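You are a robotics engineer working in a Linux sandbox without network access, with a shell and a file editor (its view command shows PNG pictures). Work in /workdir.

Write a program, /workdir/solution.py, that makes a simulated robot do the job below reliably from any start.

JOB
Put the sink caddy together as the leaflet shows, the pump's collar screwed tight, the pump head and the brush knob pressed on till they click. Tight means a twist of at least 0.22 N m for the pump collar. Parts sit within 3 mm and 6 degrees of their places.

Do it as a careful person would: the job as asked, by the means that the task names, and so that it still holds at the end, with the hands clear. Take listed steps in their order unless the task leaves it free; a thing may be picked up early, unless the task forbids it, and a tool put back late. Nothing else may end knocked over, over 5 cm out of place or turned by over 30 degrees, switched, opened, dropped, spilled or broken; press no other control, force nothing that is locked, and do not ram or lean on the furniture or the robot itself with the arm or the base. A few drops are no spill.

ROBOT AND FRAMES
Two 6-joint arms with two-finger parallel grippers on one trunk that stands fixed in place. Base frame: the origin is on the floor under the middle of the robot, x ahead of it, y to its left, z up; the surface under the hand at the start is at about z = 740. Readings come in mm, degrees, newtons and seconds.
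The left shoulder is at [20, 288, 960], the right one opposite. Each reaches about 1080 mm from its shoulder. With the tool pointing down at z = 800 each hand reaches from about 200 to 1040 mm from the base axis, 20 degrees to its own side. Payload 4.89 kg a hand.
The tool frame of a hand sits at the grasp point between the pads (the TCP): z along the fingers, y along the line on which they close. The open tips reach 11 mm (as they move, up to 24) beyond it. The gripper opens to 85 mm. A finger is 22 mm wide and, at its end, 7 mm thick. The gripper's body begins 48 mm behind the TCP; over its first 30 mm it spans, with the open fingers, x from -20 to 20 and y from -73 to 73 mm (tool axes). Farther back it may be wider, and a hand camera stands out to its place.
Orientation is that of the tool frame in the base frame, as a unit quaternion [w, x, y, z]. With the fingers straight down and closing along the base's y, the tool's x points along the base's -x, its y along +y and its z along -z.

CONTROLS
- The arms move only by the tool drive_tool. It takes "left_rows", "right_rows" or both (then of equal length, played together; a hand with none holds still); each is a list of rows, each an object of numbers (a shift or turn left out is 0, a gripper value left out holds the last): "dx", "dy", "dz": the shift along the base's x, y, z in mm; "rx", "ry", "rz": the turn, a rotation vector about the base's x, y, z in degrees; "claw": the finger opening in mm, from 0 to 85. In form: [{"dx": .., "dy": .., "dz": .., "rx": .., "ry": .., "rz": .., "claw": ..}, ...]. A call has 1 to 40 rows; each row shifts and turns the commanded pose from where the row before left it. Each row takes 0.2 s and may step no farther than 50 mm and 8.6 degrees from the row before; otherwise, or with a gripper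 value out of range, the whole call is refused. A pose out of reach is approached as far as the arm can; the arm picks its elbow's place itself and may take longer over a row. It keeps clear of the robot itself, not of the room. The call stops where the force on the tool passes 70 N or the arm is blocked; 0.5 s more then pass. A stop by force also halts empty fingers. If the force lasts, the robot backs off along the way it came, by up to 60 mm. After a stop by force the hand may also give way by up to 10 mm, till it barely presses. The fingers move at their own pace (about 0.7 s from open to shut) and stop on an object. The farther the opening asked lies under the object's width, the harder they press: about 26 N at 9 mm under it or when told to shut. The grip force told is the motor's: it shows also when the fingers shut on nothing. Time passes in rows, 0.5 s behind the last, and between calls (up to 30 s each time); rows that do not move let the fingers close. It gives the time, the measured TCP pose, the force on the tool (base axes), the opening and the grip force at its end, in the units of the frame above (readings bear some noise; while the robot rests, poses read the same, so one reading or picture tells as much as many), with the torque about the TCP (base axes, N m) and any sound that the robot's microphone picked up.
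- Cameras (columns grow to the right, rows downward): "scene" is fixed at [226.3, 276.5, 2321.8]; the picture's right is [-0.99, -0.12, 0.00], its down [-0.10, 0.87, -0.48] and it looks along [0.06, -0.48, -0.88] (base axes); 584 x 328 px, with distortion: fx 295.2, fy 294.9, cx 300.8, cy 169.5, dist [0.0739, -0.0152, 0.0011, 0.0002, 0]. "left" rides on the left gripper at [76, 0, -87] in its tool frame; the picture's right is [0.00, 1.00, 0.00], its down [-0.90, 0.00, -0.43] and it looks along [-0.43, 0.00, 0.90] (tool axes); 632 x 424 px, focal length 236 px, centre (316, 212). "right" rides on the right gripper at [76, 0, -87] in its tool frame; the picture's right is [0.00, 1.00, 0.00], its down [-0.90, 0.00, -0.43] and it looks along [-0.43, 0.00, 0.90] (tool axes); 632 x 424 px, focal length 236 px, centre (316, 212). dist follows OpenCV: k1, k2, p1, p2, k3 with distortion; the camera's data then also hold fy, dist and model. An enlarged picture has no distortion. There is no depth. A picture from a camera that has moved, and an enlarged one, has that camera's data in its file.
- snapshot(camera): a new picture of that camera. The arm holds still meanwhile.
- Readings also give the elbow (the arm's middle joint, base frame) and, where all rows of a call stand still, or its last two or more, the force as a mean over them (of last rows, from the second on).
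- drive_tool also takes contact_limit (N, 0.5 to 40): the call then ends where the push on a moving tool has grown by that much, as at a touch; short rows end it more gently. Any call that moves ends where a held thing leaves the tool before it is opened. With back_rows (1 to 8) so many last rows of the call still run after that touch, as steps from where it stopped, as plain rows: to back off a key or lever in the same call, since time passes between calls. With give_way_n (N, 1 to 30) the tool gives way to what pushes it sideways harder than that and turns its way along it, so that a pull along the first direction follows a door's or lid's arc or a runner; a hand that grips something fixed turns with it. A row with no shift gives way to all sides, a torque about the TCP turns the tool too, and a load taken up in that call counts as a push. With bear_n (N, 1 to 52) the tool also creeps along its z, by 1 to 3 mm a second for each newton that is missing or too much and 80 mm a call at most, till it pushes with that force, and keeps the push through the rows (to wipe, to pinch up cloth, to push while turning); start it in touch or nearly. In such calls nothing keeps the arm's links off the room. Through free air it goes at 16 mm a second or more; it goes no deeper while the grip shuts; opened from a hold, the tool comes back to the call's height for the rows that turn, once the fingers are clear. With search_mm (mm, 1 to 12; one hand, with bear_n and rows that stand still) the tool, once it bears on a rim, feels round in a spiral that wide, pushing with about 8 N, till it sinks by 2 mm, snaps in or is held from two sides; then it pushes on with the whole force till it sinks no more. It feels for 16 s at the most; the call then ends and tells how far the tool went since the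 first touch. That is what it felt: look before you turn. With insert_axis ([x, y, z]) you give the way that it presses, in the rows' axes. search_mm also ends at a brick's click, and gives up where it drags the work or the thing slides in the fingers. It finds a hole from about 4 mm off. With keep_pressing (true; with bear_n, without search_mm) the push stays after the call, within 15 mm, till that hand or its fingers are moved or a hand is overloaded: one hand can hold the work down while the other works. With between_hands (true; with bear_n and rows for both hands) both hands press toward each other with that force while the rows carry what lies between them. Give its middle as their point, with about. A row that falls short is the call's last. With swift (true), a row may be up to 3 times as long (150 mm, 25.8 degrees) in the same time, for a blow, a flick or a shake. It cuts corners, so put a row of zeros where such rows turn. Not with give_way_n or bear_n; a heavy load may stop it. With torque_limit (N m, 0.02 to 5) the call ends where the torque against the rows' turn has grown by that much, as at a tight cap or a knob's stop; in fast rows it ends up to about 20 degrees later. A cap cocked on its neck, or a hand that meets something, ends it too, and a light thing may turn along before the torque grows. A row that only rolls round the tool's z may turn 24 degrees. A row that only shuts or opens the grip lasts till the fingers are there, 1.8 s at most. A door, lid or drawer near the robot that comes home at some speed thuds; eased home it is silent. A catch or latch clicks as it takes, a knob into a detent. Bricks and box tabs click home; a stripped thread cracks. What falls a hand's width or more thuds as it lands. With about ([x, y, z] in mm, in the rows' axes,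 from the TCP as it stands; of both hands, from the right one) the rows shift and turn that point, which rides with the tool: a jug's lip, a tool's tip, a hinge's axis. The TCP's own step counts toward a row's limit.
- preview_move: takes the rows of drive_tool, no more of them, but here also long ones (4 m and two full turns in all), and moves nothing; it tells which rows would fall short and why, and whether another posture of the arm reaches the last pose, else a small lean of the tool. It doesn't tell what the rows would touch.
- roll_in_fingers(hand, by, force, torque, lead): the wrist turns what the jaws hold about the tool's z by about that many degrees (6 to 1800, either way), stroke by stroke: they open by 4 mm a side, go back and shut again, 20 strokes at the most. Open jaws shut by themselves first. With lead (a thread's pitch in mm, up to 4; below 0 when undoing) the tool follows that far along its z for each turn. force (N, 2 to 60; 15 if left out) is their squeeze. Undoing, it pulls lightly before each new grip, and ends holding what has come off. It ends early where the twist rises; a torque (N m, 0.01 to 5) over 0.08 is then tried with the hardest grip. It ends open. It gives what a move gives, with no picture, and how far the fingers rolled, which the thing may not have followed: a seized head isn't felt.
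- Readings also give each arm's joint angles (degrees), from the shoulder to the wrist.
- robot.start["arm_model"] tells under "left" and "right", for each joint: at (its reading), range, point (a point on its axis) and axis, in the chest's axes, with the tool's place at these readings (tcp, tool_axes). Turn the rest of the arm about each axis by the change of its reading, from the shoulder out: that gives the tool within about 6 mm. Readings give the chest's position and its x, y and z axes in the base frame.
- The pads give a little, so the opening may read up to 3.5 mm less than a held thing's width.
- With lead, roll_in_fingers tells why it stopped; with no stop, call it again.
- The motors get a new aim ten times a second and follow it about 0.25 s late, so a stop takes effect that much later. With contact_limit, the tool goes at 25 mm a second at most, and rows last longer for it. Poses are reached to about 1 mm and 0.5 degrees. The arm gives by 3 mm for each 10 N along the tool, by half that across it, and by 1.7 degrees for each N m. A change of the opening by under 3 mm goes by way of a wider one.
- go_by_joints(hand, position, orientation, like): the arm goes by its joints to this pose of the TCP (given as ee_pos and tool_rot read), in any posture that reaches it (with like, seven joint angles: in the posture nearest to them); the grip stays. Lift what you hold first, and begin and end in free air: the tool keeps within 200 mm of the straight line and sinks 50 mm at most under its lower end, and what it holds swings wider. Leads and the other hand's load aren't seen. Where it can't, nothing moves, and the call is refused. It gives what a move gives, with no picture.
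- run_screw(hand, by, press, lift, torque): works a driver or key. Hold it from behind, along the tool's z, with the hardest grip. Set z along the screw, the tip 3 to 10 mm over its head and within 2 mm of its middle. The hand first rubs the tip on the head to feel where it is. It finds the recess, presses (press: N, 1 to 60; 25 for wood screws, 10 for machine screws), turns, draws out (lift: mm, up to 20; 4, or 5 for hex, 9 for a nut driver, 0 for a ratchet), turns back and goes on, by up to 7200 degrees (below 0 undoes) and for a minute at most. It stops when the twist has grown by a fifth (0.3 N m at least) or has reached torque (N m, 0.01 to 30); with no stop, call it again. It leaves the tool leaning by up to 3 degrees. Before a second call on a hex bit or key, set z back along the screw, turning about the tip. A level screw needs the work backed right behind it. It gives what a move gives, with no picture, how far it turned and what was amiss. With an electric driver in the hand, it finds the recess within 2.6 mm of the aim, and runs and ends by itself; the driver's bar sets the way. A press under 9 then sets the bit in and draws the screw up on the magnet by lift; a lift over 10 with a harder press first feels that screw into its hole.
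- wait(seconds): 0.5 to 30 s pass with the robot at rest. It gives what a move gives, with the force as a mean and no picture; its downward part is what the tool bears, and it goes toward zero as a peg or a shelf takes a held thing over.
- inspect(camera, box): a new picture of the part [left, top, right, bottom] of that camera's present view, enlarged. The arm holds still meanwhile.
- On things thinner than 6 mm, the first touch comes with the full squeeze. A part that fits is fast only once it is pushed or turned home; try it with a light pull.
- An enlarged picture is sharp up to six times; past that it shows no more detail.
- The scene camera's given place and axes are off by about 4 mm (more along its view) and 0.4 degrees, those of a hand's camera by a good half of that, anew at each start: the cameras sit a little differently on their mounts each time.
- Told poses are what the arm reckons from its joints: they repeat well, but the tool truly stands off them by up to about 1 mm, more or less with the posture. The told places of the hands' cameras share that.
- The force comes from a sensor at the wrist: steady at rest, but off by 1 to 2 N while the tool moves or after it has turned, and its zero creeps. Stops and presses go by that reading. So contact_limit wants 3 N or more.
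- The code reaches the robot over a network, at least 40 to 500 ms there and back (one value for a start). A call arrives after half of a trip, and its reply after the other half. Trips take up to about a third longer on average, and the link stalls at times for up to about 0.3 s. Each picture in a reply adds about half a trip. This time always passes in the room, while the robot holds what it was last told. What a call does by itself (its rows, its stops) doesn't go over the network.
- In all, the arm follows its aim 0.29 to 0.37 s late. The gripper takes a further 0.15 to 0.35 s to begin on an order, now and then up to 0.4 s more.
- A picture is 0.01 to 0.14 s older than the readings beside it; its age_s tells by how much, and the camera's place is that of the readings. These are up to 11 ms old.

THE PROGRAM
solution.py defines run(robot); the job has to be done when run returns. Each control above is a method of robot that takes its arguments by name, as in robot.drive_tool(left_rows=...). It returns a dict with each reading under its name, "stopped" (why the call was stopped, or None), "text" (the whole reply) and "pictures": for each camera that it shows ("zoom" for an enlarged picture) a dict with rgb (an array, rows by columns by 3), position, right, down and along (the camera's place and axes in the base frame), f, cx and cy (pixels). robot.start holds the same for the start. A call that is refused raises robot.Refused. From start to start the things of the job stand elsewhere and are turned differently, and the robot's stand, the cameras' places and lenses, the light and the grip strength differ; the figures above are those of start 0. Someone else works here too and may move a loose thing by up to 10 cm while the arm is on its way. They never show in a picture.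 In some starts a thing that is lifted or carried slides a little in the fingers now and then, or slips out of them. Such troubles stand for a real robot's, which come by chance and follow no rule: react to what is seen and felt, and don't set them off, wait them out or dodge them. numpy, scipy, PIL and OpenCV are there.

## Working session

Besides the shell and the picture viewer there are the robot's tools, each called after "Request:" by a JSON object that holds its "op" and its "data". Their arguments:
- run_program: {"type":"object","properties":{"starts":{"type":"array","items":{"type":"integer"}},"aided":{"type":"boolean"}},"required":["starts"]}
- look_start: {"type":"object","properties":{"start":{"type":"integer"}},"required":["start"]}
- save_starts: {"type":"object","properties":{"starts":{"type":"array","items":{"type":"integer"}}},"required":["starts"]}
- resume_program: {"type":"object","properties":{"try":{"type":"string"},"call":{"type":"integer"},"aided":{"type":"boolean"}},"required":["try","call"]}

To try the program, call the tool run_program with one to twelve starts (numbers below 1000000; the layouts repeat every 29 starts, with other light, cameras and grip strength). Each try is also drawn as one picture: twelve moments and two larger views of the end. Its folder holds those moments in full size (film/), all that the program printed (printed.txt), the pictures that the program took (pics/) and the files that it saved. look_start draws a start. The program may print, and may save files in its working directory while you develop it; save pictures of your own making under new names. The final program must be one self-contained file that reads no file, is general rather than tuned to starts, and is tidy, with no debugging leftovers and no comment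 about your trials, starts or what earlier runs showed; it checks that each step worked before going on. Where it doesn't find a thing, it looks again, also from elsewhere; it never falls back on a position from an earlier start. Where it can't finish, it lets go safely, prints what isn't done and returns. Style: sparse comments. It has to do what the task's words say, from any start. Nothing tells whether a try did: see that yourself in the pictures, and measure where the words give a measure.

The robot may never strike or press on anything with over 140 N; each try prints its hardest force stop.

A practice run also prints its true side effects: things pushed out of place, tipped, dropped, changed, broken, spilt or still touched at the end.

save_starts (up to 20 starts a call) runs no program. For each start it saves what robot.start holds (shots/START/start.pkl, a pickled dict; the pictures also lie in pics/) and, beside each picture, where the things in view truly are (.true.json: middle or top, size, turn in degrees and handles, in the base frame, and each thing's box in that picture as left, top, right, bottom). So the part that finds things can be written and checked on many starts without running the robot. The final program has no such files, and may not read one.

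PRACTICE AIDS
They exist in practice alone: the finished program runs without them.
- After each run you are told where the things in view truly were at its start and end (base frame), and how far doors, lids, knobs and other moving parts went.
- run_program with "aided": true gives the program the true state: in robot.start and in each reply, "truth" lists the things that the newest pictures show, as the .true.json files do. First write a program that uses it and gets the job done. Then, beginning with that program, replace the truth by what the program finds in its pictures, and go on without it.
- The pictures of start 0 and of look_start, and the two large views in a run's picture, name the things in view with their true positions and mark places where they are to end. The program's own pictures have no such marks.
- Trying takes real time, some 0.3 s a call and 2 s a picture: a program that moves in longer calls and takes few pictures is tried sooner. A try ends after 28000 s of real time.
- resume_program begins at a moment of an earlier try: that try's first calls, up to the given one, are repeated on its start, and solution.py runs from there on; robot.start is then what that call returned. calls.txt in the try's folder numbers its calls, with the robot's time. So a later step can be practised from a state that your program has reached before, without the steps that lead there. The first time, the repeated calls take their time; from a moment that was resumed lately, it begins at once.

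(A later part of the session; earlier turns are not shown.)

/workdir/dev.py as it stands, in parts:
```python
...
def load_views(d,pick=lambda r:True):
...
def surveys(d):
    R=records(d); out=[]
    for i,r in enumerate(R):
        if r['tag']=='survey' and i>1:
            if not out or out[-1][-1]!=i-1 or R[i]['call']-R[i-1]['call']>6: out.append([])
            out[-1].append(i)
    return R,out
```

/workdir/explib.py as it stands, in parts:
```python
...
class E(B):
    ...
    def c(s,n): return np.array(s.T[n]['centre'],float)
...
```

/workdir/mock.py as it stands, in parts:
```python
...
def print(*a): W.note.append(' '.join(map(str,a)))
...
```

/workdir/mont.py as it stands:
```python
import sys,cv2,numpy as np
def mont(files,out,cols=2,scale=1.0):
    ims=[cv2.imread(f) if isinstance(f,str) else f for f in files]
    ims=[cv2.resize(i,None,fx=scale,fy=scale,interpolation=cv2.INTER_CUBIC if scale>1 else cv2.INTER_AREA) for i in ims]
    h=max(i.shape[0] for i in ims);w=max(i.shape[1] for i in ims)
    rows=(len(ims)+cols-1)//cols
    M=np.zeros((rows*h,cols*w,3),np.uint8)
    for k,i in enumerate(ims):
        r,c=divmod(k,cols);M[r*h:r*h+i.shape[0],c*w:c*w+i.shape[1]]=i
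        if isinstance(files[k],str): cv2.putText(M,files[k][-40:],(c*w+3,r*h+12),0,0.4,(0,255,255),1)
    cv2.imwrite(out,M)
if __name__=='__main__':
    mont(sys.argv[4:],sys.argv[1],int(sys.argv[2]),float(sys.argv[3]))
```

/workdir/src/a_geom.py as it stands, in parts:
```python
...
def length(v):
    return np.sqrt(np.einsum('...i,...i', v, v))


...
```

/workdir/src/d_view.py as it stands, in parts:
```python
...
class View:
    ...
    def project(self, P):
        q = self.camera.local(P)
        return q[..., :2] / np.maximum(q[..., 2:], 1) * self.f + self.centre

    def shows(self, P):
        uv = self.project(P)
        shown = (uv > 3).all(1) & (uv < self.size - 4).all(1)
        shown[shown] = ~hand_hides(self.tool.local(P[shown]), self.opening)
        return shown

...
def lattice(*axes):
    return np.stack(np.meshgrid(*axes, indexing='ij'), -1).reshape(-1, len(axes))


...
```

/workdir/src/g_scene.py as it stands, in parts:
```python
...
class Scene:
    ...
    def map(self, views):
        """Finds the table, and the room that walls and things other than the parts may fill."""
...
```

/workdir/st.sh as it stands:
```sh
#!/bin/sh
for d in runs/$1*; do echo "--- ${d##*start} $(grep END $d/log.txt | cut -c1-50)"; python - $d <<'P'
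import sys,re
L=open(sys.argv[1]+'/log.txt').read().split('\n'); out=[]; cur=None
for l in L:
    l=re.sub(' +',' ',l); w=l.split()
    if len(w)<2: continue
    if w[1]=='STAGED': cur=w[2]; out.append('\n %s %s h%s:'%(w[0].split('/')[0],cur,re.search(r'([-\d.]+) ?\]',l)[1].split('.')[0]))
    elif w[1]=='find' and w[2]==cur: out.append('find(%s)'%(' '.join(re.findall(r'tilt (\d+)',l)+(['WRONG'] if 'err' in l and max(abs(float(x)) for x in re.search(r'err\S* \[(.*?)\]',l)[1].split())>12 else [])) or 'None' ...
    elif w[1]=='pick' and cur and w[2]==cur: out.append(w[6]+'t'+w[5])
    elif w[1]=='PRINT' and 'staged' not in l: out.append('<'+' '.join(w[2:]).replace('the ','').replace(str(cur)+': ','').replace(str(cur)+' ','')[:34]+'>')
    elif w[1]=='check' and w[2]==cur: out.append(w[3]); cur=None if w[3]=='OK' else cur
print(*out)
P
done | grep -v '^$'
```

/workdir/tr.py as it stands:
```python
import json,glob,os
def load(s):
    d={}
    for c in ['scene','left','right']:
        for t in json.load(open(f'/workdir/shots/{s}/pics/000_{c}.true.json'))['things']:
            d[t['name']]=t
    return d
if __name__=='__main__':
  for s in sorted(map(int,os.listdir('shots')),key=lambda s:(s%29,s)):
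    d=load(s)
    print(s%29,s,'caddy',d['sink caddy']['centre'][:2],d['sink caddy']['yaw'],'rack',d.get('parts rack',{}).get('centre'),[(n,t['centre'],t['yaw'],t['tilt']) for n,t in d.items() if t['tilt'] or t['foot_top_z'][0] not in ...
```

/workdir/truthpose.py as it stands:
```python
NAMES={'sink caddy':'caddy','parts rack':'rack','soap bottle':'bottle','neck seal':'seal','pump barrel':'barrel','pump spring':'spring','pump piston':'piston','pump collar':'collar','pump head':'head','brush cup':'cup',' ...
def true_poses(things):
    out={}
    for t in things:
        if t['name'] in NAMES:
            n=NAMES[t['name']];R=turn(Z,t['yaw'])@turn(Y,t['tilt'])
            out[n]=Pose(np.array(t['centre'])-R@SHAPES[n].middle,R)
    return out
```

Request:
{"op": "run_program", "data": {"starts": [319,321,323,325,328,329,331,332,333,334], "aided": true}}

```text
start 319: the program ran to its end; ended at 3097 s after 1212 calls; force stops 0; side effects: none; picture: runs/041_start319/film.png
truly, at the start (base frame, mm): sink caddy middle [678.0, -229.0, 756.0], turned -104.0 degrees; drain grid middle [834.0, -409.0, 756.0], turned -70.0 degrees; sponge fin middle [817.0, 21.0, 799.0], turned -81.0 degrees; brush cup middle [875.0, -81.0, 758.0], turned -35.0 degrees; brush head middle [667.0, -421.0, 769.0], turned 61.0 degrees; soap bottle middle [655.0, -28.0, 794.0], turned 28.0 degrees; neck seal middle [953.0, 32.0, 744.0], turned -110.0 degrees; pump barrel middle [884.0, 32.0, 814.0], turned -81.0 degrees; pump spring middle [640.0, 125.0, 757.0], turned -82.0 degrees; pump piston middle [877.0, 175.0, 765.0], turned -44.0 degrees; brush knob middle [923.0, -238.0, 763.0], turned 117.0 degrees; pump collar middle [693.0, 105.0, 754.0], turned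 -39.0 degrees; pump head middle [784.0, -232.0, 751.0], turned 176.0 degrees; cracked seal middle [700.0, 370.0, 745.0], turned -90.0 degrees; new seal middle [700.0, 460.0, 745.0], turned -90.0 degrees; scrap tray middle [860.0, 400.0, 752.0], turned -90.0 degrees
truly, at the end (base frame, mm): sink caddy middle [678.0, -229.0, 756.0], turned -104.0 degrees; drain grid middle [661.0, -300.0, 767.0], turned -103.0 degrees; sponge fin middle [660.0, -299.0, 791.0], turned -103.0 degrees; brush cup middle [681.0, -217.0, 769.0], turned -6.0 degrees; brush head middle [680.0, -218.0, 784.0], turned -51.0 degrees; soap bottle middle [698.0, -148.0, 805.0], turned 164.0 degrees; neck seal middle [698.0, -148.0, 863.0], turned -112.0 degrees; pump barrel middle [698.0, -148.0, 819.0], turned -102.0 degrees; pump spring middle [697.0, -147.0, 839.0], turned -61.0 degrees; pump piston middle [698.0, -148.0, 881.0], turned -67.0 degrees; brush knob middle [680.0, -218.0, 824.0], turned 49.0 degrees; pump collar middle [698.0, -148.0, 859.0], turned -114.0 degrees; pump head middle [684.0, -145.0, 906.0], turned -104.0 degrees; new seal middle [700.0, 460.0, 745.0], turned -90.0 degrees; cracked seal middle [700.0, 370.0, 745.0], turned -90.0 degrees

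start 321: the program ran to its end; ended at 1955 s after 813 calls; force stops 0; side effects: sc piston on the floor; picture: runs/041_start321/film.png
truly, at the start (base frame, mm): sink caddy middle [780.0, -40.0, 756.0], turned -90.0 degrees; drain grid middle [843.0, -326.0, 756.0], turned 165.0 degrees; sponge fin middle [901.0, 95.0, 799.0], turned -74.0 degrees; brush cup middle [788.0, -229.0, 758.0], turned -175.0 degrees; brush head middle [952.0, -316.0, 769.0], turned 53.0 degrees; soap bottle middle [728.0, 264.0, 794.0], turned -75.0 degrees; neck seal middle [816.0, 179.0, 744.0], turned 22.0 degrees; pump barrel middle [908.0, 145.0, 772.0], turned 113.0 degrees; pump spring middle [687.0, -59.0, 757.0], turned -37.0 degrees; pump piston middle [751.0, 116.0, 765.0], turned 10.0 degrees; brush knob middle [881.0, -122.0, 763.0], turned 39.0 degrees; pump collar middle [653.0, 5.0, 754.0], turned -82.0 degrees; pump head middle [641.0, -179.0, 751.0], turned -107.0 degrees
truly, at the end (base frame, mm): sink caddy middle [780.0, -40.0, 756.0], turned -90.0 degrees; drain grid middle [843.0, -326.0, 756.0], turned 165.0 degrees; sponge fin middle [901.0, 95.0, 799.0], turned -74.0 degrees; brush cup middle [788.0, -229.0, 758.0], turned -175.0 degrees; brush head middle [952.0, -316.0, 769.0], turned 53.0 degrees; soap bottle middle [779.0, 43.0, 805.0], turned -90.0 degrees; neck seal middle [779.0, 43.0, 863.0], turned 21.0 degrees; pump barrel middle [779.0, 43.0, 819.0], turned 123.0 degrees; pump spring middle [780.0, 43.0, 839.0], turned -26.0 degrees; pump piston middle [-105.0, 28.0, 6.0], turned -117.0 degrees; brush knob middle [881.0, -122.0, 763.0], turned 39.0 degrees; pump collar middle [653.0, 5.0, 754.0], turned -82.0 degrees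; pump head middle [641.0, -179.0, 751.0], turned -107.0 degrees; cracked seal middle [700.0, 470.0, 745.0], turned -90.0 degrees

start 323: the program ran to its end; ended at 2963 s after 1255 calls; force stops 0; side effects: none; picture: runs/041_start323/film.png
truly, at the start (base frame, mm): sink caddy middle [717.0, 27.0, 756.0], turned 175.0 degrees; drain grid middle [676.0, -140.0, 756.0], turned -25.0 degrees; sponge fin middle [786.0, 277.0, 799.0], turned -95.0 degrees; brush cup middle [716.0, 167.0, 758.0], turned 170.0 degrees; brush head middle [942.0, -31.0, 769.0], turned -71.0 degrees; soap bottle middle [711.0, 433.0, 794.0], turned -71.0 degrees; neck seal middle [877.0, -18.0, 744.0], turned -66.0 degrees; pump barrel middle [831.0, 335.0, 772.0], turned -115.0 degrees; pump spring middle [950.0, 197.0, 757.0], turned -137.0 degrees; pump piston middle [658.0, 265.0, 765.0], turned 78.0 degrees; brush knob middle [915.0, -108.0, 763.0], turned -98.0 degrees; pump collar middle [792.0, 183.0, 754.0], turned 3.0 degrees; pump head middle [616.0, 368.0, 751.0], turned -97.0 degrees; parts rack middle [826.0, 299.0, 770.0], turned -95.0 degrees; cracked seal middle [700.0, 570.0, 745.0], turned -90.0 degrees
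truly, at the end (base frame, mm): sink caddy middle [717.0, 27.0, 756.0], turned 175.0 degrees; drain grid middle [645.0, 34.0, 767.0], turned -6.0 degrees; sponge fin middle [644.0, 34.0, 791.0], turned 174.0 degrees; brush cup middle [729.0, 27.0, 769.0], turned -172.0 degrees; brush head middle [729.0, 27.0, 784.0], turned 22.0 degrees; soap bottle middle [799.0, 20.0, 805.0], turned -96.0 degrees; neck seal middle [800.0, 20.0, 863.0], turned -66.0 degrees; pump barrel middle [800.0, 20.0, 819.0], turned -158.0 degrees; pump spring middle [800.0, 19.0, 839.0], turned -124.0 degrees; pump piston middle [800.0, 20.0, 881.0], turned 69.0 degrees; brush knob middle [729.0, 27.0, 824.0], turned -169.0 degrees; pump collar middle [799.0, 20.0, 859.0], turned 125.0 degrees; pump head middle [801.0, 34.0, 906.0], turned 174.0 degrees

start 325: the program ran to its end; ended at 1299 s after 548 calls; force stops 0; side effects: none; picture: runs/041_start325/film.png
truly, at the start (base frame, mm): sink caddy middle [800.0, -29.0, 756.0], turned -136.0 degrees; drain grid middle [838.0, -157.0, 756.0], turned -29.0 degrees; sponge fin middle [1000.0, 97.0, 799.0], turned -136.0 degrees; brush cup middle [734.0, -210.0, 758.0], turned 152.0 degrees; brush head middle [627.0, -19.0, 769.0], turned -41.0 degrees; soap bottle middle [969.0, -45.0, 794.0], turned 42.0 degrees; neck seal middle [777.0, 91.0, 744.0], turned -154.0 degrees; pump barrel middle [1047.0, 48.0, 814.0], turned -136.0 degrees; pump spring middle [945.0, 236.0, 757.0], turned 95.0 degrees; pump piston middle [903.0, -92.0, 765.0], turned -2.0 degrees; brush knob middle [647.0, -119.0, 763.0], turned 120.0 degrees; pump collar middle [792.0, 193.0, 754.0], turned -47.0 degrees; pump head middle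 [896.0, 177.0, 751.0], turned -39.0 degrees; leaflet middle [995.0, -268.0, 873.0], turned -127.0 degrees
truly, at the end (base frame, mm): sink caddy middle [800.0, -29.0, 756.0], turned -136.0 degrees; drain grid middle [838.0, -157.0, 756.0], turned -29.0 degrees; sponge fin middle [1000.0, 97.0, 799.0], turned -136.0 degrees; brush cup middle [734.0, -210.0, 758.0], turned 152.0 degrees; brush head middle [627.0, -19.0, 769.0], turned -41.0 degrees; soap bottle middle [860.0, 29.0, 805.0], turned 44.0 degrees; neck seal middle [859.0, 28.0, 863.0], turned -149.0 degrees; pump barrel middle [860.0, 28.0, 819.0], turned -114.0 degrees; pump spring middle [859.0, 29.0, 839.0], turned 83.0 degrees; pump piston middle [921.0, -6.0, 746.0], turned -39.0 degrees; brush knob middle [647.0, -119.0, 763.0], turned 120.0 degrees; pump collar middle [792.0, 193.0, 754.0], turned -47.0 degrees; pump head middle [896.0, 177.0, 751.0], turned -39.0 degrees

start 328: the program ran to its end; ended at 1094 s after 573 calls; force stops 0; side effects: none; picture: runs/041_start328/film.png
truly, at the start (base frame, mm): sink caddy middle [780.0, -140.0, 756.0], turned -90.0 degrees; drain grid middle [661.0, -337.0, 756.0], turned 154.0 degrees; sponge fin middle [889.0, 43.0, 799.0], turned -55.0 degrees; brush cup middle [881.0, -356.0, 758.0], turned 32.0 degrees; brush head middle [963.0, -224.0, 769.0], turned -100.0 degrees; soap bottle middle [651.0, -114.0, 794.0], turned -105.0 degrees; neck seal middle [682.0, -26.0, 744.0], turned 16.0 degrees; pump barrel middle [945.0, 82.0, 814.0], turned -55.0 degrees; pump spring middle [711.0, -36.0, 746.0], turned -109.0 degrees; pump piston middle [735.0, 17.0, 765.0], turned -109.0 degrees; brush knob middle [763.0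, -338.0, 763.0], turned -44.0 degrees; pump collar middle [634.0, 52.0, 754.0], turned -22.0 degrees; pump head middle [895.0, -125.0, 751.0], turned 38.0 degrees; cracked seal middle [700.0, 370.0, 745.0], turned -90.0 degrees
truly, at the end (base frame, mm): sink caddy middle [780.0, -140.0, 756.0], turned -90.0 degrees; drain grid middle [661.0, -337.0, 756.0], turned 154.0 degrees; sponge fin middle [889.0, 43.0, 799.0], turned -55.0 degrees; brush cup middle [881.0, -356.0, 758.0], turned 32.0 degrees; brush head middle [963.0, -224.0, 769.0], turned -100.0 degrees; soap bottle middle [801.0, -57.0, 798.0], turned -90.0 degrees; neck seal middle [682.0, -26.0, 744.0], turned 16.0 degrees; pump barrel middle [945.0, 82.0, 814.0], turned -55.0 degrees; pump spring middle [711.0, -36.0, 746.0], turned -109.0 degrees; pump piston middle [735.0, 17.0, 765.0], turned -109.0 degrees; brush knob middle [763.0, -338.0, 763.0], turned -44.0 degrees; pump collar middle [634.0, 52.0, 754.0], turned -22.0 degrees; pump head middle [895.0, -125.0, 751.0], turned 38.0 degrees; new seal middle [700.0, 460.0, 745.0], turned -90.0 degrees; cracked seal middle [700.0, 370.0, 745.0], turned -90.0 degrees

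start 329: the program ran to its end; ended at 1608 s after 675 calls; force stops 0; side effects: none; picture: runs/041_start329/film.png
truly, at the start (base frame, mm): sink caddy middle [750.0, -83.0, 756.0], turned -96.0 degrees; drain grid middle [691.0, -320.0, 756.0], turned -86.0 degrees; sponge fin middle [787.0, 167.0, 799.0], turned -126.0 degrees; brush cup middle [815.0, -306.0, 758.0], turned -62.0 degrees; brush head middle [896.0, -215.0, 769.0], turned -127.0 degrees; soap bottle middle [902.0, -41.0, 794.0], turned 90.0 degrees; neck seal middle [623.0, -214.0, 744.0], turned 3.0 degrees; pump barrel middle [830.0, 110.0, 772.0], turned 46.0 degrees; pump spring middle [658.0, -79.0, 757.0], turned 116.0 degrees; pump piston middle [840.0, 295.0, 765.0], turned -38.0 degrees; brush knob middle [631.0, -17.0, 763.0], turned 8.0 degrees; pump collar middle [983.0, 126.0, 754.0], turned 118.0 degrees; pump head middle [674.0, 165.0, 751.0], turned -121.0 degrees; parts rack middle [832.0, 164.0, 770.0], turned -126.0 degrees; cracked seal middle [700.0, 420.0, 745.0], turned -90.0 degrees; new seal middle [700.0, 510.0, 745.0], turned -90.0 degrees
truly, at the end (base frame, mm): sink caddy middle [750.0, -83.0, 756.0], turned -96.0 degrees; drain grid middle [691.0, -320.0, 756.0], turned -86.0 degrees; sponge fin middle [787.0, 167.0, 799.0], turned -125.0 degrees; brush cup middle [815.0, -306.0, 758.0], turned -62.0 degrees; brush head middle [896.0, -215.0, 769.0], turned -127.0 degrees; soap bottle middle [759.0, 0.0, 805.0], turned 174.0 degrees; neck seal middle [767.0, 11.0, 859.0], turned -51.0 degrees; pump barrel middle [768.0, 9.0, 870.0], turned 168.0 degrees; pump spring middle [658.0, -79.0, 757.0], turned 116.0 degrees; pump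 piston middle [840.0, 295.0, 765.0], turned -38.0 degrees; brush knob middle [631.0, -17.0, 763.0], turned 8.0 degrees; pump collar middle [983.0, 126.0, 754.0], turned 118.0 degrees; pump head middle [674.0, 165.0, 751.0], turned -121.0 degrees; cracked seal middle [700.0, 420.0, 745.0], turned -90.0 degrees; new seal middle [700.0, 510.0, 745.0], turned -90.0 degrees

start 331: the program ran to its end; ended at 1782 s after 829 calls; force stops 0; side effects: none; picture: runs/041_start331/film.png
truly, at the start (base frame, mm): sink caddy middle [612.0, 170.0, 756.0], turned 105.0 degrees; drain grid middle [542.0, 9.0, 756.0], turned 119.0 degrees; sponge fin middle [813.0, 227.0, 799.0], turned -139.0 degrees; brush cup middle [570.0, -175.0, 758.0], turned 148.0 degrees; brush head middle [425.0, 35.0, 769.0], turned -20.0 degrees; soap bottle middle [788.0, 87.0, 794.0], turned 179.0 degrees; neck seal middle [812.0, 329.0, 744.0], turned 94.0 degrees; pump barrel middle [887.0, 188.0, 772.0], turned -164.0 degrees; pump spring middle [712.0, 6.0, 757.0], turned -107.0 degrees; pump piston middle [774.0, 293.0, 765.0], turned -95.0 degrees; brush knob middle [461.0, -63.0, 763.0], turned -171.0 degrees; pump collar middle [901.0, 318.0, 754.0], turned -120.0 degrees; pump head middle [1022.0, 130.0, 751.0], turned -124.0 degrees; leaflet middle [870.0, -105.0, 873.0], turned -139.0 degrees; cracked seal middle [969.0, 544.0, 745.0], turned -135.0 degrees
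truly, at the end (base frame, mm): sink caddy middle [584.0, 159.0, 756.0], turned 102.0 degrees; drain grid middle [542.0, 9.0, 756.0], turned 119.0 degrees; sponge fin middle [817.0, 230.0, 800.0], turned -139.0 degrees; brush cup middle [570.0, -175.0, 758.0], turned 148.0 degrees; brush head middle [425.0, 35.0, 769.0], turned -20.0 degrees; soap bottle middle [600.0, 78.0, 805.0], turned -168.0 degrees; neck seal middle [600.0, 77.0, 863.0], turned 80.0 degrees; pump barrel middle [600.0, 77.0, 819.0], turned -35.0 degrees; pump spring middle [618.0, 63.0, 856.0], turned -115.0 degrees; pump piston middle [774.0, 293.0, 765.0], turned -95.0 degrees; brush knob middle [461.0, -63.0, 763.0], turned -171.0 degrees; pump collar middle [901.0, 318.0, 754.0], turned -120.0 degrees; pump head middle [1022.0, 130.0, 751.0], turned -124.0 degrees

start 332: the program ran to its end; ended at 2680 s after 946 calls; force stops 0; side effects: none; picture: runs/041_start332/film.png
truly, at the start (base frame, mm): sink caddy middle [799.0, -138.0, 756.0], turned -90.0 degrees; drain grid middle [866.0, -360.0, 756.0], turned 117.0 degrees; sponge fin middle [839.0, 71.0, 799.0], turned -85.0 degrees; brush cup middle [922.0, -145.0, 758.0], turned 31.0 degrees; brush head middle [720.0, -313.0, 769.0], turned 20.0 degrees; soap bottle middle [726.0, 251.0, 794.0], turned 23.0 degrees; neck seal middle [758.0, 53.0, 744.0], turned 46.0 degrees; pump barrel middle [952.0, 181.0, 749.0], turned 84.0 degrees; pump spring middle [675.0, 39.0, 757.0], turned -59.0 degrees; pump piston middle [657.0, -73.0, 765.0], turned -129.0 degrees; brush knob middle [635.0, -235.0, 763.0], turned 2.0 degrees; pump collar middle [669.0, -162.0, 754.0], turned -95.0 degrees; pump head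 middle [684.0, 149.0, 751.0], turned 5.0 degrees; cracked seal middle [700.0, 370.0, 745.0], turned -90.0 degrees
truly, at the end (base frame, mm): sink caddy middle [799.0, -138.0, 756.0], turned -90.0 degrees; drain grid middle [866.0, -360.0, 756.0], turned 117.0 degrees; sponge fin middle [767.0, 105.0, 777.0], turned -133.0 degrees; brush cup middle [922.0, -145.0, 758.0], turned 31.0 degrees; brush head middle [720.0, -313.0, 769.0], turned 20.0 degrees; soap bottle middle [799.0, -55.0, 805.0], turned -2.0 degrees; neck seal middle [799.0, -54.0, 863.0], turned 25.0 degrees; pump barrel middle [799.0, -55.0, 819.0], turned -138.0 degrees; pump spring middle [798.0, -55.0, 839.0], turned -98.0 degrees; pump piston middle [798.0, -55.0, 881.0], turned -137.0 degrees; brush knob middle [635.0, -235.0, 763.0], turned 2.0 degrees; pump collar middle [799.0, -55.0, 859.0], turned -91.0 degrees; pump head middle [804.0, 54.0, 766.0], turned -72.0 degrees; new seal middle [700.0, 460.0, 745.0], turned -90.0 degrees; cracked seal middle [700.0, 370.0, 745.0], turned -90.0 degrees

start 333: the program ran to its end; ended at 1355 s after 541 calls; force stops 0; side effects: none; picture: runs/041_start333/film.png
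truly, at the start (base frame, mm): sink caddy middle [739.0, 44.0, 756.0], turned 84.0 degrees; drain grid middle [697.0, -155.0, 756.0], turned -50.0 degrees; sponge fin middle [741.0, 275.0, 799.0], turned -76.0 degrees; brush cup middle [877.0, -213.0, 758.0], turned -150.0 degrees; brush head middle [848.0, -59.0, 769.0], turned -92.0 degrees; soap bottle middle [784.0, 458.0, 794.0], turned -48.0 degrees; neck seal middle [626.0, 186.0, 744.0], turned 105.0 degrees; pump barrel middle [807.0, 292.0, 814.0], turned -76.0 degrees; pump spring middle [874.0, 299.0, 757.0], turned 6.0 degrees; pump piston middle [661.0, 51.0, 765.0], turned 128.0 degrees; brush knob middle [841.0, 29.0, 763.0], turned 163.0 degrees; pump collar middle [924.0, 90.0, 754.0], turned 159.0 degrees; pump head middle [646.0, 405.0, 751.0], turned 3.0 degrees; parts rack middle [772.0, 309.0, 770.0], turned -76.0 degrees; cracked seal middle [700.0, 570.0, 745.0], turned -90.0 degrees
truly, at the end (base frame, mm): sink caddy middle [739.0, 44.0, 756.0], turned 84.0 degrees; drain grid middle [697.0, -155.0, 756.0], turned -50.0 degrees; sponge fin middle [741.0, 275.0, 799.0], turned -76.0 degrees; brush cup middle [877.0, -213.0, 758.0], turned -150.0 degrees; brush head middle [848.0, -59.0, 769.0], turned -92.0 degrees; soap bottle middle [732.0, -39.0, 805.0], turned 174.0 degrees; neck seal middle [731.0, -39.0, 863.0], turned 91.0 degrees; pump barrel middle [734.0, 65.0, 784.0], turned -12.0 degrees; pump spring middle [874.0, 299.0, 757.0], turned 6.0 degrees; pump piston middle [661.0, 51.0, 765.0], turned 128.0 degrees; brush knob middle [841.0, 29.0, 763.0], turned 163.0 degrees; pump collar middle [924.0, 90.0, 754.0], turned 159.0 degrees; pump head middle [646.0, 405.0,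 751.0], turned 3.0 degrees

start 334: the program ran to its end; ended at 2687 s after 1167 calls; force stops 0; side effects: none; picture: runs/041_start334/film.png
truly, at the start (base frame, mm): sink caddy middle [848.0, -70.0, 756.0], turned 171.0 degrees; drain grid middle [832.0, -195.0, 756.0], turned -90.0 degrees; sponge fin middle [860.0, 146.0, 799.0], turned -86.0 degrees; brush cup middle [700.0, -327.0, 758.0], turned -97.0 degrees; brush head middle [651.0, -156.0, 769.0], turned 136.0 degrees; soap bottle middle [665.0, -31.0, 794.0], turned 46.0 degrees; neck seal middle [879.0, 288.0, 744.0], turned -14.0 degrees; pump barrel middle [928.0, 150.0, 814.0], turned -86.0 degrees; pump spring middle [743.0, 344.0, 757.0], turned -5.0 degrees; pump piston middle [700.0, 104.0, 765.0], turned -147.0 degrees; brush knob middle [861.0, -318.0, 763.0], turned 132.0 degrees; pump collar middle [784.0, 54.0, 754.0], turned -31.0 degrees; pump head middle [687.0, 161.0, 751.0], turned 115.0 degrees
truly, at the end (base frame, mm): sink caddy middle [848.0, -70.0, 756.0], turned 171.0 degrees; drain grid middle [775.0, -59.0, 767.0], turned -9.0 degrees; sponge fin middle [775.0, -59.0, 791.0], turned 171.0 degrees; brush cup middle [860.0, -72.0, 769.0], turned -111.0 degrees; brush head middle [859.0, -72.0, 784.0], turned 154.0 degrees; soap bottle middle [929.0, -83.0, 805.0], turned -10.0 degrees; neck seal middle [930.0, -83.0, 863.0], turned -55.0 degrees; pump barrel middle [929.0, -83.0, 819.0], turned 95.0 degrees; pump spring middle [930.0, -83.0, 839.0], turned -63.0 degrees; pump piston middle [930.0, -83.0, 881.0], turned 27.0 degrees; brush knob middle [859.0, -72.0, 824.0], turned 132.0 degrees; pump collar middle [929.0, -83.0, 859.0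], turned -20.0 degrees; pump head middle [932.0, -68.0, 906.0], turned 171.0 degrees; cracked seal middle [700.0, 470.0, 745.0], turned -90.0 degrees
```

```bash
cd /workdir && ./st.sh 041 | cut -c1-420
```

```text
--- 319 1212/3096 END real 3678 cpu 669 MB 318 views 487
 61 bottle h58: find(90) w52t45 OK <seal: fingers missed seal> 
 272 spring h111: find(90) w11t43 OK 
 392 collar h114: find(0) w36t0 OK 
 542 head h168: find(180) w26t45 w26t46 OK <cup: cup has moved> 
 739 brush h80: find(84) w12t5 w45t45 BAD BAD w12t15 OK 
 880 knob h81: find(145) <is not where it was> find(145) w36t27 w36t49 OK 
 1044 grid h52: find(0) w16t0 OK 
 1130 fin h102: find(0) w6t0 OK <done>
--- 321 813/1955 END real 2304 cpu 316 MB 325 views 393
 60 bottle h73: find(0) w52t0 OK 
 173 barrel h47: find(85) w28t24 <slipped> find(85) w28t39 OK 
 318 spring h137: find(90) w11t27 w11t0 OK <piston: piston is not where it was> <piston: piston is not where it was> <piston: piston is not where it was> <piston: piston is not where it was> <piston: piston is not where it was> <piston: piston is not where it was> <piston: piston is not where it was> <piston: piston is not where it was> <piston: piston is not where it was> <not done: piston, collar, head, cu>
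--- 323 1255/2963 END real 3309 cpu 443 MB 333 views 456
 59 bottle h120: find(69) w52t20 w52t45 OK 
 199 barrel h58: find(85) w19t5 w28t40 OK 
 334 piston h98: find(0) w9t0 OK 
 422 collar h148: find(0) w36t0 OK 
 562 head h81: find(180 WRONG) w26t30 w26t35 OK 
 724 cup h116: find(0 WRONG) <is not where it was> find(0) w56t0 OK 
 851 brush h122: find(89) w45t15 w45t45 BAD BAD w12t0 OK 
 995 knob h168: find(0) w36t0 OK 
 1088 grid h80: find(0) w16t0 OK 
 1178 fin h69: find(0) w6t0 OK <done>
--- 325 548/1299 END real 1654 cpu 287 MB 330 views 255
 87 seal h110: find(0) w28t15 OK 
 232 piston h172: find(93) <no way to grasp piston> find(93) <no way to grasp piston> find(93) <no way to grasp piston> find(93 WRONG) <no way to grasp piston> find(93 WRONG) <no way to grasp piston> find(93) <no way to grasp piston> find(93 WRONG) <no way to grasp piston> find(93) <no way to grasp piston> <not done: piston, collar, head, cu>
--- 328 573/1094 END real 1172 cpu 124 MB 264 views 271
 63 bottle h59: find(67 WRONG) w52t53 <has moved> w52t53 <has moved> w52t53 <has moved> w52t53 <has moved> w52t53 <has moved> w52t53 <has moved> w52t53 <does not go in> w52t51 <has moved> <not done: bottle, seal, barrel, sp>
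--- 329 675/1608 END real 2608 cpu 626 MB 284 views 335
 61 bottle h68: find(90) w52t15 w52t45 OK 
 173 seal h88: find(180) w28t0 OK 
 259 barrel h115: find(64) w19t4 <is not where it was> find(35 WRONG) <is not where it was> find(35 WRONG) <is not where it was> find(33 WRONG) <is not where it was> find(33 WRONG) <is not where it was> find(33 WRONG) <is not where it was> find(33 WRONG) <is not where it was> find(29 WRONG) <is not where it was> <not done: barrel, spring, piston, >
--- 331 829/1782 END real 3285 cpu 1069 MB 261 views 412
 59 bottle h53: find(0) w52t0 <caddy has moved> w52t0 OK 
 242 barrel h112: find(85 WRONG) <is not where it was> find(85 WRONG) <is not where it was> find(85) w28t28 <slipped> find(85) w28t25 OK 
 479 spring h174: find(0 WRONG) <is not in barrel> find(0 WRONG) <is not in barrel> find(0 WRONG) <is not in barrel> find(0 WRONG) <is not in barrel> find(0 WRONG) <is not in barrel> find(0 WRONG) <is not in barrel> find(0 WRONG) <is not in barrel> find(0 WRONG) <is not in barrel> <not done: spring, piston, collar, >
--- 332 946/2680 END real 3239 cpu 662 MB 314 views 421
 125 barrel h87: find(85) w19t38 <hand met something on its way to b> w19t38 <hand met something on its way to b> w19t38 w28t40 OK 
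 340 spring h110: find(90) w11t64 OK 
 548 head h140: find(128 WRONG) <is not where it was> find(128 WRONG) <is not where it was> find(128 WRONG) 
 701 fin h40: find(0) <head: head has moved> <head: head has moved> <head: head has moved> <head: no way to grasp head> <head: head is not where it was> <not done: head, cup, brush, knob, >
--- 333 541/1355 END real 2388 cpu 613 MB 272 views 272
 59 bottle h80: find(90) w52t45 OK 
 170 barrel h113: find(113 WRONG) <is not where it was> find(113 WRONG) <is not where it was> find(113 WRONG) <is not where it was> find(113 WRONG) <is not where it was> find(113 WRONG) <is not where it was> find(113 WRONG) <is not where it was> find(113 WRONG) <is not where it was> find(113 WRONG) <is not where it was> <not done: barrel, spring, piston, >
--- 334 1167/2687 END real 3074 cpu 315 MB 316 views 431
<seal: fingers missed seal> 
 178 barrel h143: find(85) w28t40 OK 
 303 piston h61: find(93) w9t3 <fingers missed piston> w9t2 <fingers missed piston> w9t29 OK 
 495 collar h173: find(0) w36t15 OK 
 678 head h104: find(90) w26t62 w26t15 BAD BAD w26t24 OK 
 870 knob h89: find(0) w36t0 OK 
 962 grid h92: find(20) w16t15 OK 
 1053 fin h68: find(0) w6t0 OK <done>
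```

```bash
cd /workdir && grep -n -B8 -A6 "missed the seal" runs/041_start319/log.txt runs/041_start334/log.txt -h | tr -s ' ' | cut -c1-170; echo; grep -h "piston\|!\|STAGED\|pick" runs/041_start321/log.txt | tr -s ' '| head -32 | cut -c1-170
```

```text
40-132/295 track bottle v63,64 q0.61 [ 697. -148.7 10.7] t0 y76 err [ 0. 0.3 -0.3] tilt 0 dyaw 0
41-132/295 tumbled bottle q0.61 [ 697. -148.7 10.7] t0 y76 err [ 0. 0.3 -0.3] tilt 0 dyaw 0
42-132/295 check bottle OK [-0.2 -0.2 -0.3]
43-132/295 == seal
44-138/324 track bottle v65,66 q0.74 [ 696.8 -148.6 11.4] t0 y76 err [-0.2 0.4 0.4] tilt 0 dyaw 0
45-142/338 track seal v67,68 q0.76 [953.5 31.9 0. ] t0 y0 err [ 0.5 -0.1 0. ] tilt 0
46-142/338 pick seal left tilt 45 w28 open41 cost 4.8
47-145/345 seen seal v69 q0.72 [-0.6 0.5 -0. ]
48:149/355 PRINT seal: the fingers missed the seal
49-191/430 survey 24 [0.95, 0.9]
50-191/430 track seal v85,91,72 q0.01 [ 693.8 -141.9 115.4] t0 y-104 err [-354.2 -183.9 115.4] tilt 0
51-191/430 find seal [1045. 42.7 -0.7] t0 y0 err [-3. 0.7 -0.7] tilt 0
52-191/430 == seal
53-197/457 track seal v94,95 q0.63 [1047.9 42.5 0. ] t0 y0 err [-0.1 0.5 0. ] tilt 0
54-197/457 tumbled seal q0.63 [1047.9 42.5 0. ] t0 y0 err [-0.1 0.5 0. ] tilt 0
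--
26-60/117 feel 4 False left [0.6 0.5 1.5] F [-0.2 0.1 2.7] foot 11.0
27-68/129 track bottle v30,31 q0.74 [929.4 -83.1 10.7] t0 y-9 err [-0.6 -0.1 -0.3] tilt 0 dyaw -0
28-68/129 check bottle OK [ 0.4 0.5 -0.3]
29-68/129 == seal
30-75/157 track bottle v32,33 q0.71 [930. -83.2 10.9] t0 y-10 err [-0. -0.2 -0.1] tilt 0 dyaw -1
31-79/168 track seal v34,35 q0.81 [878.6 287.8 0.2] t0 y0 err [-0.4 -0.2 0.2] tilt 0
32-79/168 pick seal left tilt 30 w28 open50 cost 2.5
33-82/174 seen seal v36 q0.79 [0.1 0.1 0. ]
34:85/183 PRINT seal: the fingers missed the seal
35-127/255 survey 24 [0.96, 0.94]
36-127/255 track seal v53,56,43,41 q0.01 [933.5 -82.7 118.2] t0 y171 err [ 13.5 -420.7 118.2] tilt 0
37-127/255 find seal [919.4 337.7 -0.1] t0 y0 err [-0.6 -0.3 -0.1] tilt 0
38-127/255 == seal
39-133/278 track bottle v61,62 q0.73 [929.7 -83.2 11. ] t0 y-10 err [-0.3 -0.2 0. ] tilt 0 dyaw -1
40-137/289 track seal v63,64 q0.78 [920.3 337.9 0. ] t0 y0 err [ 0.3 -0.1 0. ] tilt 0

39/66 find piston [750.8 116.6 -0.4] t0 y0 err [-0.2 0.6 -0.4] tilt 0
49/108 pick bottle left tilt 0 w52 open74 cost 0.0
59/130 ! thud, thud None
60/133 STAGED bottle [763.3 109.1 73.1] t0 y5 0.0
101/205 find piston None 
111/240 pick bottle left tilt 0 w52 open74 cost 0.0
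137/299 pick seal left tilt 0 w28 open50 cost 1.6
162/358 pick barrel left tilt 18 w28 open41 cost 0.9
173/392 STAGED barrel [758.4 172. 47.7] t86 y41 0.0
211/462 find piston [682.6 525.2 8.3] t95 y-81 err [782.9 521.7 740.3] tilt 93
221/497 pick barrel left tilt 24 w28 open50 cost 0.6
231/520 ! None stopped in row 9 (left hand): the held thing left the tool; the commanded pose is now the 
281/627 pick barrel left tilt 39 w28 open50 cost 1.6
307/699 pick spring left tilt 0 w11 open33 cost 0.0
318/727 STAGED spring [745.7 7.6 137.2] t0 y-20 0.0
364/848 pick spring left tilt 27 w11 open33 cost 1.6
392/935 pick spring right tilt 0 w11 open33 cost 0.1
415/990 == piston
426/1029 track piston v177,178 q0.18 [683.1 529.6 12.5] t99 y-86 err [786.6 526.2 742.4] tilt 93
428/1034 track piston v178,179 q0.18 [681.9 530.2 7.5] t88 y114 err [785.2 527.2 742.3] tilt 93
428/1034 PRINT piston: the piston is not where it was
464/1102 track piston v184,197,188,182 q0.01 [776.8 43.1 112.2] t0 y-90 err [881.8 15.1 871.2] tilt 93
464/1102 find piston [730.2 547.6 6.3] t90 y-96 err [819. 538.6 740.1] tilt 93
464/1102 == piston
474/1139 track piston v203,204 q0.17 [731.6 549.2 8.6] t95 y-52 err [819.7 539.5 740.5] tilt 93
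474/1139 tumbled piston q0.17 [731.6 549.2 8.6] t95 y-52 err [819.7 539.5 740.5] tilt 93
476/1145 track piston v204,205 q0.19 [729.8 542.5 6.2] t88 y136 err [820.6 535. 741.1] tilt 93
476/1145 tumbled piston q0.19 [729.8 542.5 6.2] t88 y136 err [820.6 535. 741.1] tilt 93
476/1145 PRINT piston: the piston is not where it was
513/1216 track piston v210,223,214,208 q0.01 [776.1 42.6 113.3] t0 y-90 err [881.1 14.6 872.3] tilt 93
513/1216 find piston [778.6 43.2 116. ] t0 y-90 err [883.6 15.2 875. ] tilt 93
513/1216 == piston
```

```bash
cd /workdir && cat sv.py lg.sh; ./lg.sh runs/041_start328 "STAGED" 26 | cut -c1-150; echo; ./lg.sh runs/041_start329 "STAGED barrel" 34 | cut -c1-170
```

```text
# sv.py run name id id ... : views with the fits (magenta) that used them
from dev import *
d=glob.glob('runs/'+sys.argv[1]+'*')[0]; ids=[int(a) for a in sys.argv[2:]]
F=[]; f=open(d+'/fits.pkl','rb')
while True:
    try: F.append(pickle.load(f))
    except Exception: break
V=load_views(d,lambda r:r['id'] in ids); ims=[]
for v in V:
    poses={n:Pose(*p) for k,n,vs,q,p in F if v.id in vs}
    ims.append(overlay(v,poses,text=' '.join('%s%.2f'%(n[:3],q) for k,n,vs,q,p in F if v.id in vs)))
W=int(os.environ.get('W',3)); S=float(os.environ.get('S',0.75))
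ims=[cv2.resize(i,(int(632*S),int(424*S)),interpolation=cv2.INTER_AREA) for i in ims]
ims+= [0*ims[0]]*(-len(ims)%W)
cv2.imwrite('o.png',np.vstack([np.hstack(ims[k:k+W]) for k in range(0,len(ims),W)]))
#!/bin/sh
# lg.sh dir [from-pattern] [count]
grep -v " find " $1/log.txt | sed 's/  */ /g; s/\[ /[/g; s/ \]/]/g; s/ tilt 0$//; s/ tilt 0 / /' | cut -c1-${W:-130} | sed -n "/${2:-.}/,\$p" | head -${3:-60}
63/121 STAGED bottle [779.4 -56.1 59.4] t0 y-0 0.0
63/121 PRINT bottle: staged
104/188 survey 24 [0.91, 0.92]
104/188 track bottle v48,51,36,40 q0.38 [781.2 -60.6 15.8] t9 y-92 err [-12.2 -1. 11.1] tilt 67 dyaw -2
104/188 == bottle
108/220 track caddy v56,57 q0.89 [779.9 -140.7 0.] t0 y-90 err [-0.1 -0.7 -0.3]
112/226 track bottle v58,59 q0.71 [832.2 -58.3 71.1] t113 y-2 err [-18.5 -1.3 -8.] tilt 67 dyaw -2
112/226 tumbled bottle q0.71 [832.2 -58.3 71.1] t113 y-2 err [-18.5 -1.3 -8.] tilt 67 dyaw -2
112/226 pick bottle right tilt 53 w52 open74 cost 2.6
115/234 seen bottle v60 q0.23 [0.1 0. -0.]
115/234 PRINT bottle: the bottle has moved
156/298 survey 24 [0.91, 0.92]
156/298 == bottle
161/316 track caddy v85,86 q0.91 [780. -140.8 0.] t0 y-90 err [0. -0.8 -0.3]
165/323 track bottle v87,88 q0.61 [832. -58.2 71.5] t113 y-2 err [-18.7 -1.2 -7.5] tilt 67 dyaw -2
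165/323 tumbled bottle q0.61 [832. -58.2 71.5] t113 y-2 err [-18.7 -1.2 -7.5] tilt 67 dyaw -2
165/323 pick bottle right tilt 53 w52 open74 cost 2.6
168/331 seen bottle v89 q0.25 [0.7 0. -0.]
168/331 PRINT bottle: the bottle has moved
209/395 survey 24 [0.91, 0.92]
209/395 == bottle
214/414 track caddy v114,115 q0.90 [780.2 -140.6 0.] t0 y-90 err [0.2 -0.6 -0.3]
218/421 track bottle v116,117 q0.67 [832.1 -58.3 71.3] t113 y-2 err [-18.6 -1.4 -7.8] tilt 67 dyaw -2
218/421 tumbled bottle q0.67 [832.1 -58.3 71.3] t113 y-2 err [-18.6 -1.4 -7.8] tilt 67 dyaw -2
218/421 pick bottle right tilt 53 w52 open74 cost 2.6
221/429 seen bottle v118 q0.22 [0.2 -0.1 -0.]

259/541 STAGED barrel [758.6 54.9 115.3] t27 y16 0.0
259/541 PRINT barrel: staged
300/607 survey 24 [0.94, 0.93]
300/607 track barrel v127,128,115,113 q0.00 [836.5 124.4 19.3] t0 y-126 err [36.5 30.4 46.3] tilt 64
300/607 track barrel v126,115 q0.26 [738. -14.9 39.4] t0 y-96 err [-62. -108.9 66.4] tilt 64
300/607 == barrel
304/634 track bottle v134,135 q0.66 [758.4 0.1 10.9] t0 y-7 err [-0.6 0.1 -0.1] dyaw -1
308/642 track barrel v136,137 q0.73 [797.1 48.5 3.6] t64 y87 err [-0.4 1.1 1.7] tilt 64
308/642 tumbled barrel q0.73 [797.1 48.5 3.6] t64 y87 err [-0.4 1.1 1.7] tilt 64
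308/642 pick barrel left tilt 4 w19 open32 cost 1.1
311/650 seen barrel v138 q0.85 [0.4 0.3 -0.]
317/663 held barrel v139 q0.71 d [-0.1 -0.1 0.1] r [0.1 -0. 0.1] err [0.3 1. 0.5] tilt 64
319/670 held barrel v140 q0.72 d [-0.1 -0.1 0.] r [0. -0.1 0.] err [0.3 0. 1.4] tilt 1
319/670 seen bottle v140 q0.78 [0.1 0.1 -0.]
322/682 feel 4 True left [0.3 -0.6 1.9] F [0.5 0.2 1.3] foot 74.8
330/696 track barrel v141,142 q0.12 [766.9 3.4 25.7] t0 y60 err [-3.1 -11.6 -57.3] tilt 35
330/696 tumbled barrel q0.12 [766.9 3.4 25.7] t0 y60 err [-3.1 -11.6 -57.3] tilt 35
332/701 track barrel v142,143 q0.05 [758.4 4.2 27.1] t0 y60 err [-11.6 -10.8 -55.9] tilt 35
332/701 tumbled barrel q0.05 [758.4 4.2 27.1] t0 y60 err [-11.6 -10.8 -55.9] tilt 35
332/701 PRINT barrel: the barrel is not where it was
371/768 survey 24 [0.94, 0.93]
371/768 track barrel v149,150,161 q0.00 [836.2 129.5 19.9] t0 y-126 err [66.2 114.5 -63.1] tilt 35
371/768 track barrel v148,161 q0.18 [774.7 14.2 36.4] t0 y-96 err [4.7 -0.8 -46.6] tilt 35
371/768 == barrel
377/818 track barrel v168,169 q0.23 [1099.5 139.4 68.4] t109 y17 err [286.4 100.9 -83.7] tilt 35
377/818 tumbled barrel q0.23 [1099.5 139.4 68.4] t109 y17 err [286.4 100.9 -83.7] tilt 35
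379/825 track barrel v169,170 q0.20 [1092.9 142.3 72.4] t113 y20 err [281.3 103.4 -82.8] tilt 35
379/825 tumbled barrel q0.20 [1092.9 142.3 72.4] t113 y20 err [281.3 103.4 -82.8] tilt 35
379/825 PRINT barrel: the barrel is not where it was
415/891 survey 21 [0.94, 0.93]
415/891 track barrel v175,188,177,174 q0.11 [833.4 115.8 0.] t0 y-126 err [63.4 100.8 -83.] tilt 35
415/891 track barrel v175,188 q0.26 [737.8 -14.7 41.8] t0 y-96 err [-32.2 -29.7 -41.2] tilt 35
415/891 == barrel
421/937 track bottle v192,193 q0.62 [758.9 -0.3 10.7] t0 y-7 err [-0.1 -0.3 -0.3] dyaw -1
```

```bash
cd /workdir && cat > t47.py <<'E'
# nearest recorded views of a part's true place after the last survey
from dev import *
ims=[]
for a in sys.argv[1:]:
    s,n,*k=a.split(':'); d=glob.glob('runs/'+s.replace('_','_start'))[0]; R,S=surveys(d); ids=S[int(k[0]) if k else -1]; T=R[ids[-1]]['truth'][n]; c=np.array(T['centre'])
    V=[v for v in load_views(d,lambda r:r['id'] in ids) if v.f<600 and v.shows(c[None]+lattice((-20,20),(-20,20),0)).all()]; V.sort(key=lambda v:length(v.camera.p-c)); print(a,T['centre'],T['tilt'],len(V))
    for v in (V[:2]*2)[:2]:
        u=v.project(c); im=cv2.getRectSubPix(cv2.imdecode(v.png,1)[...,::-1].copy(),(190,190),tuple(map(float,u))); im=cv2.resize(im[::-1,::-1],(300,300),interpolation=cv2.INTER_CUBIC); cv2.putText(im,a,(3,18),0,.6,(0,255,255),2); ims.append(im)
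cv2.imwrite('o.png',np.vstack([np.hstack(ims[k::2]) for k in (0,1)]))
E
OMP_NUM_THREADS=1 python t47.py 041_325:piston 041_328:bottle:1 041_331:spring 041_332:head 041_333:barrel
```

```text
041_325:piston [921.0, -6.0, 746.0] 93 8
041_328:bottle:1 [801.0, -57.0, 798.0] 67 4
041_331:spring [618.0, 63.0, 856.0] 0 5
041_332:head [804.0, 54.0, 766.0] 128 7
041_333:barrel [734.0, 65.0, 784.0] 113 7
```

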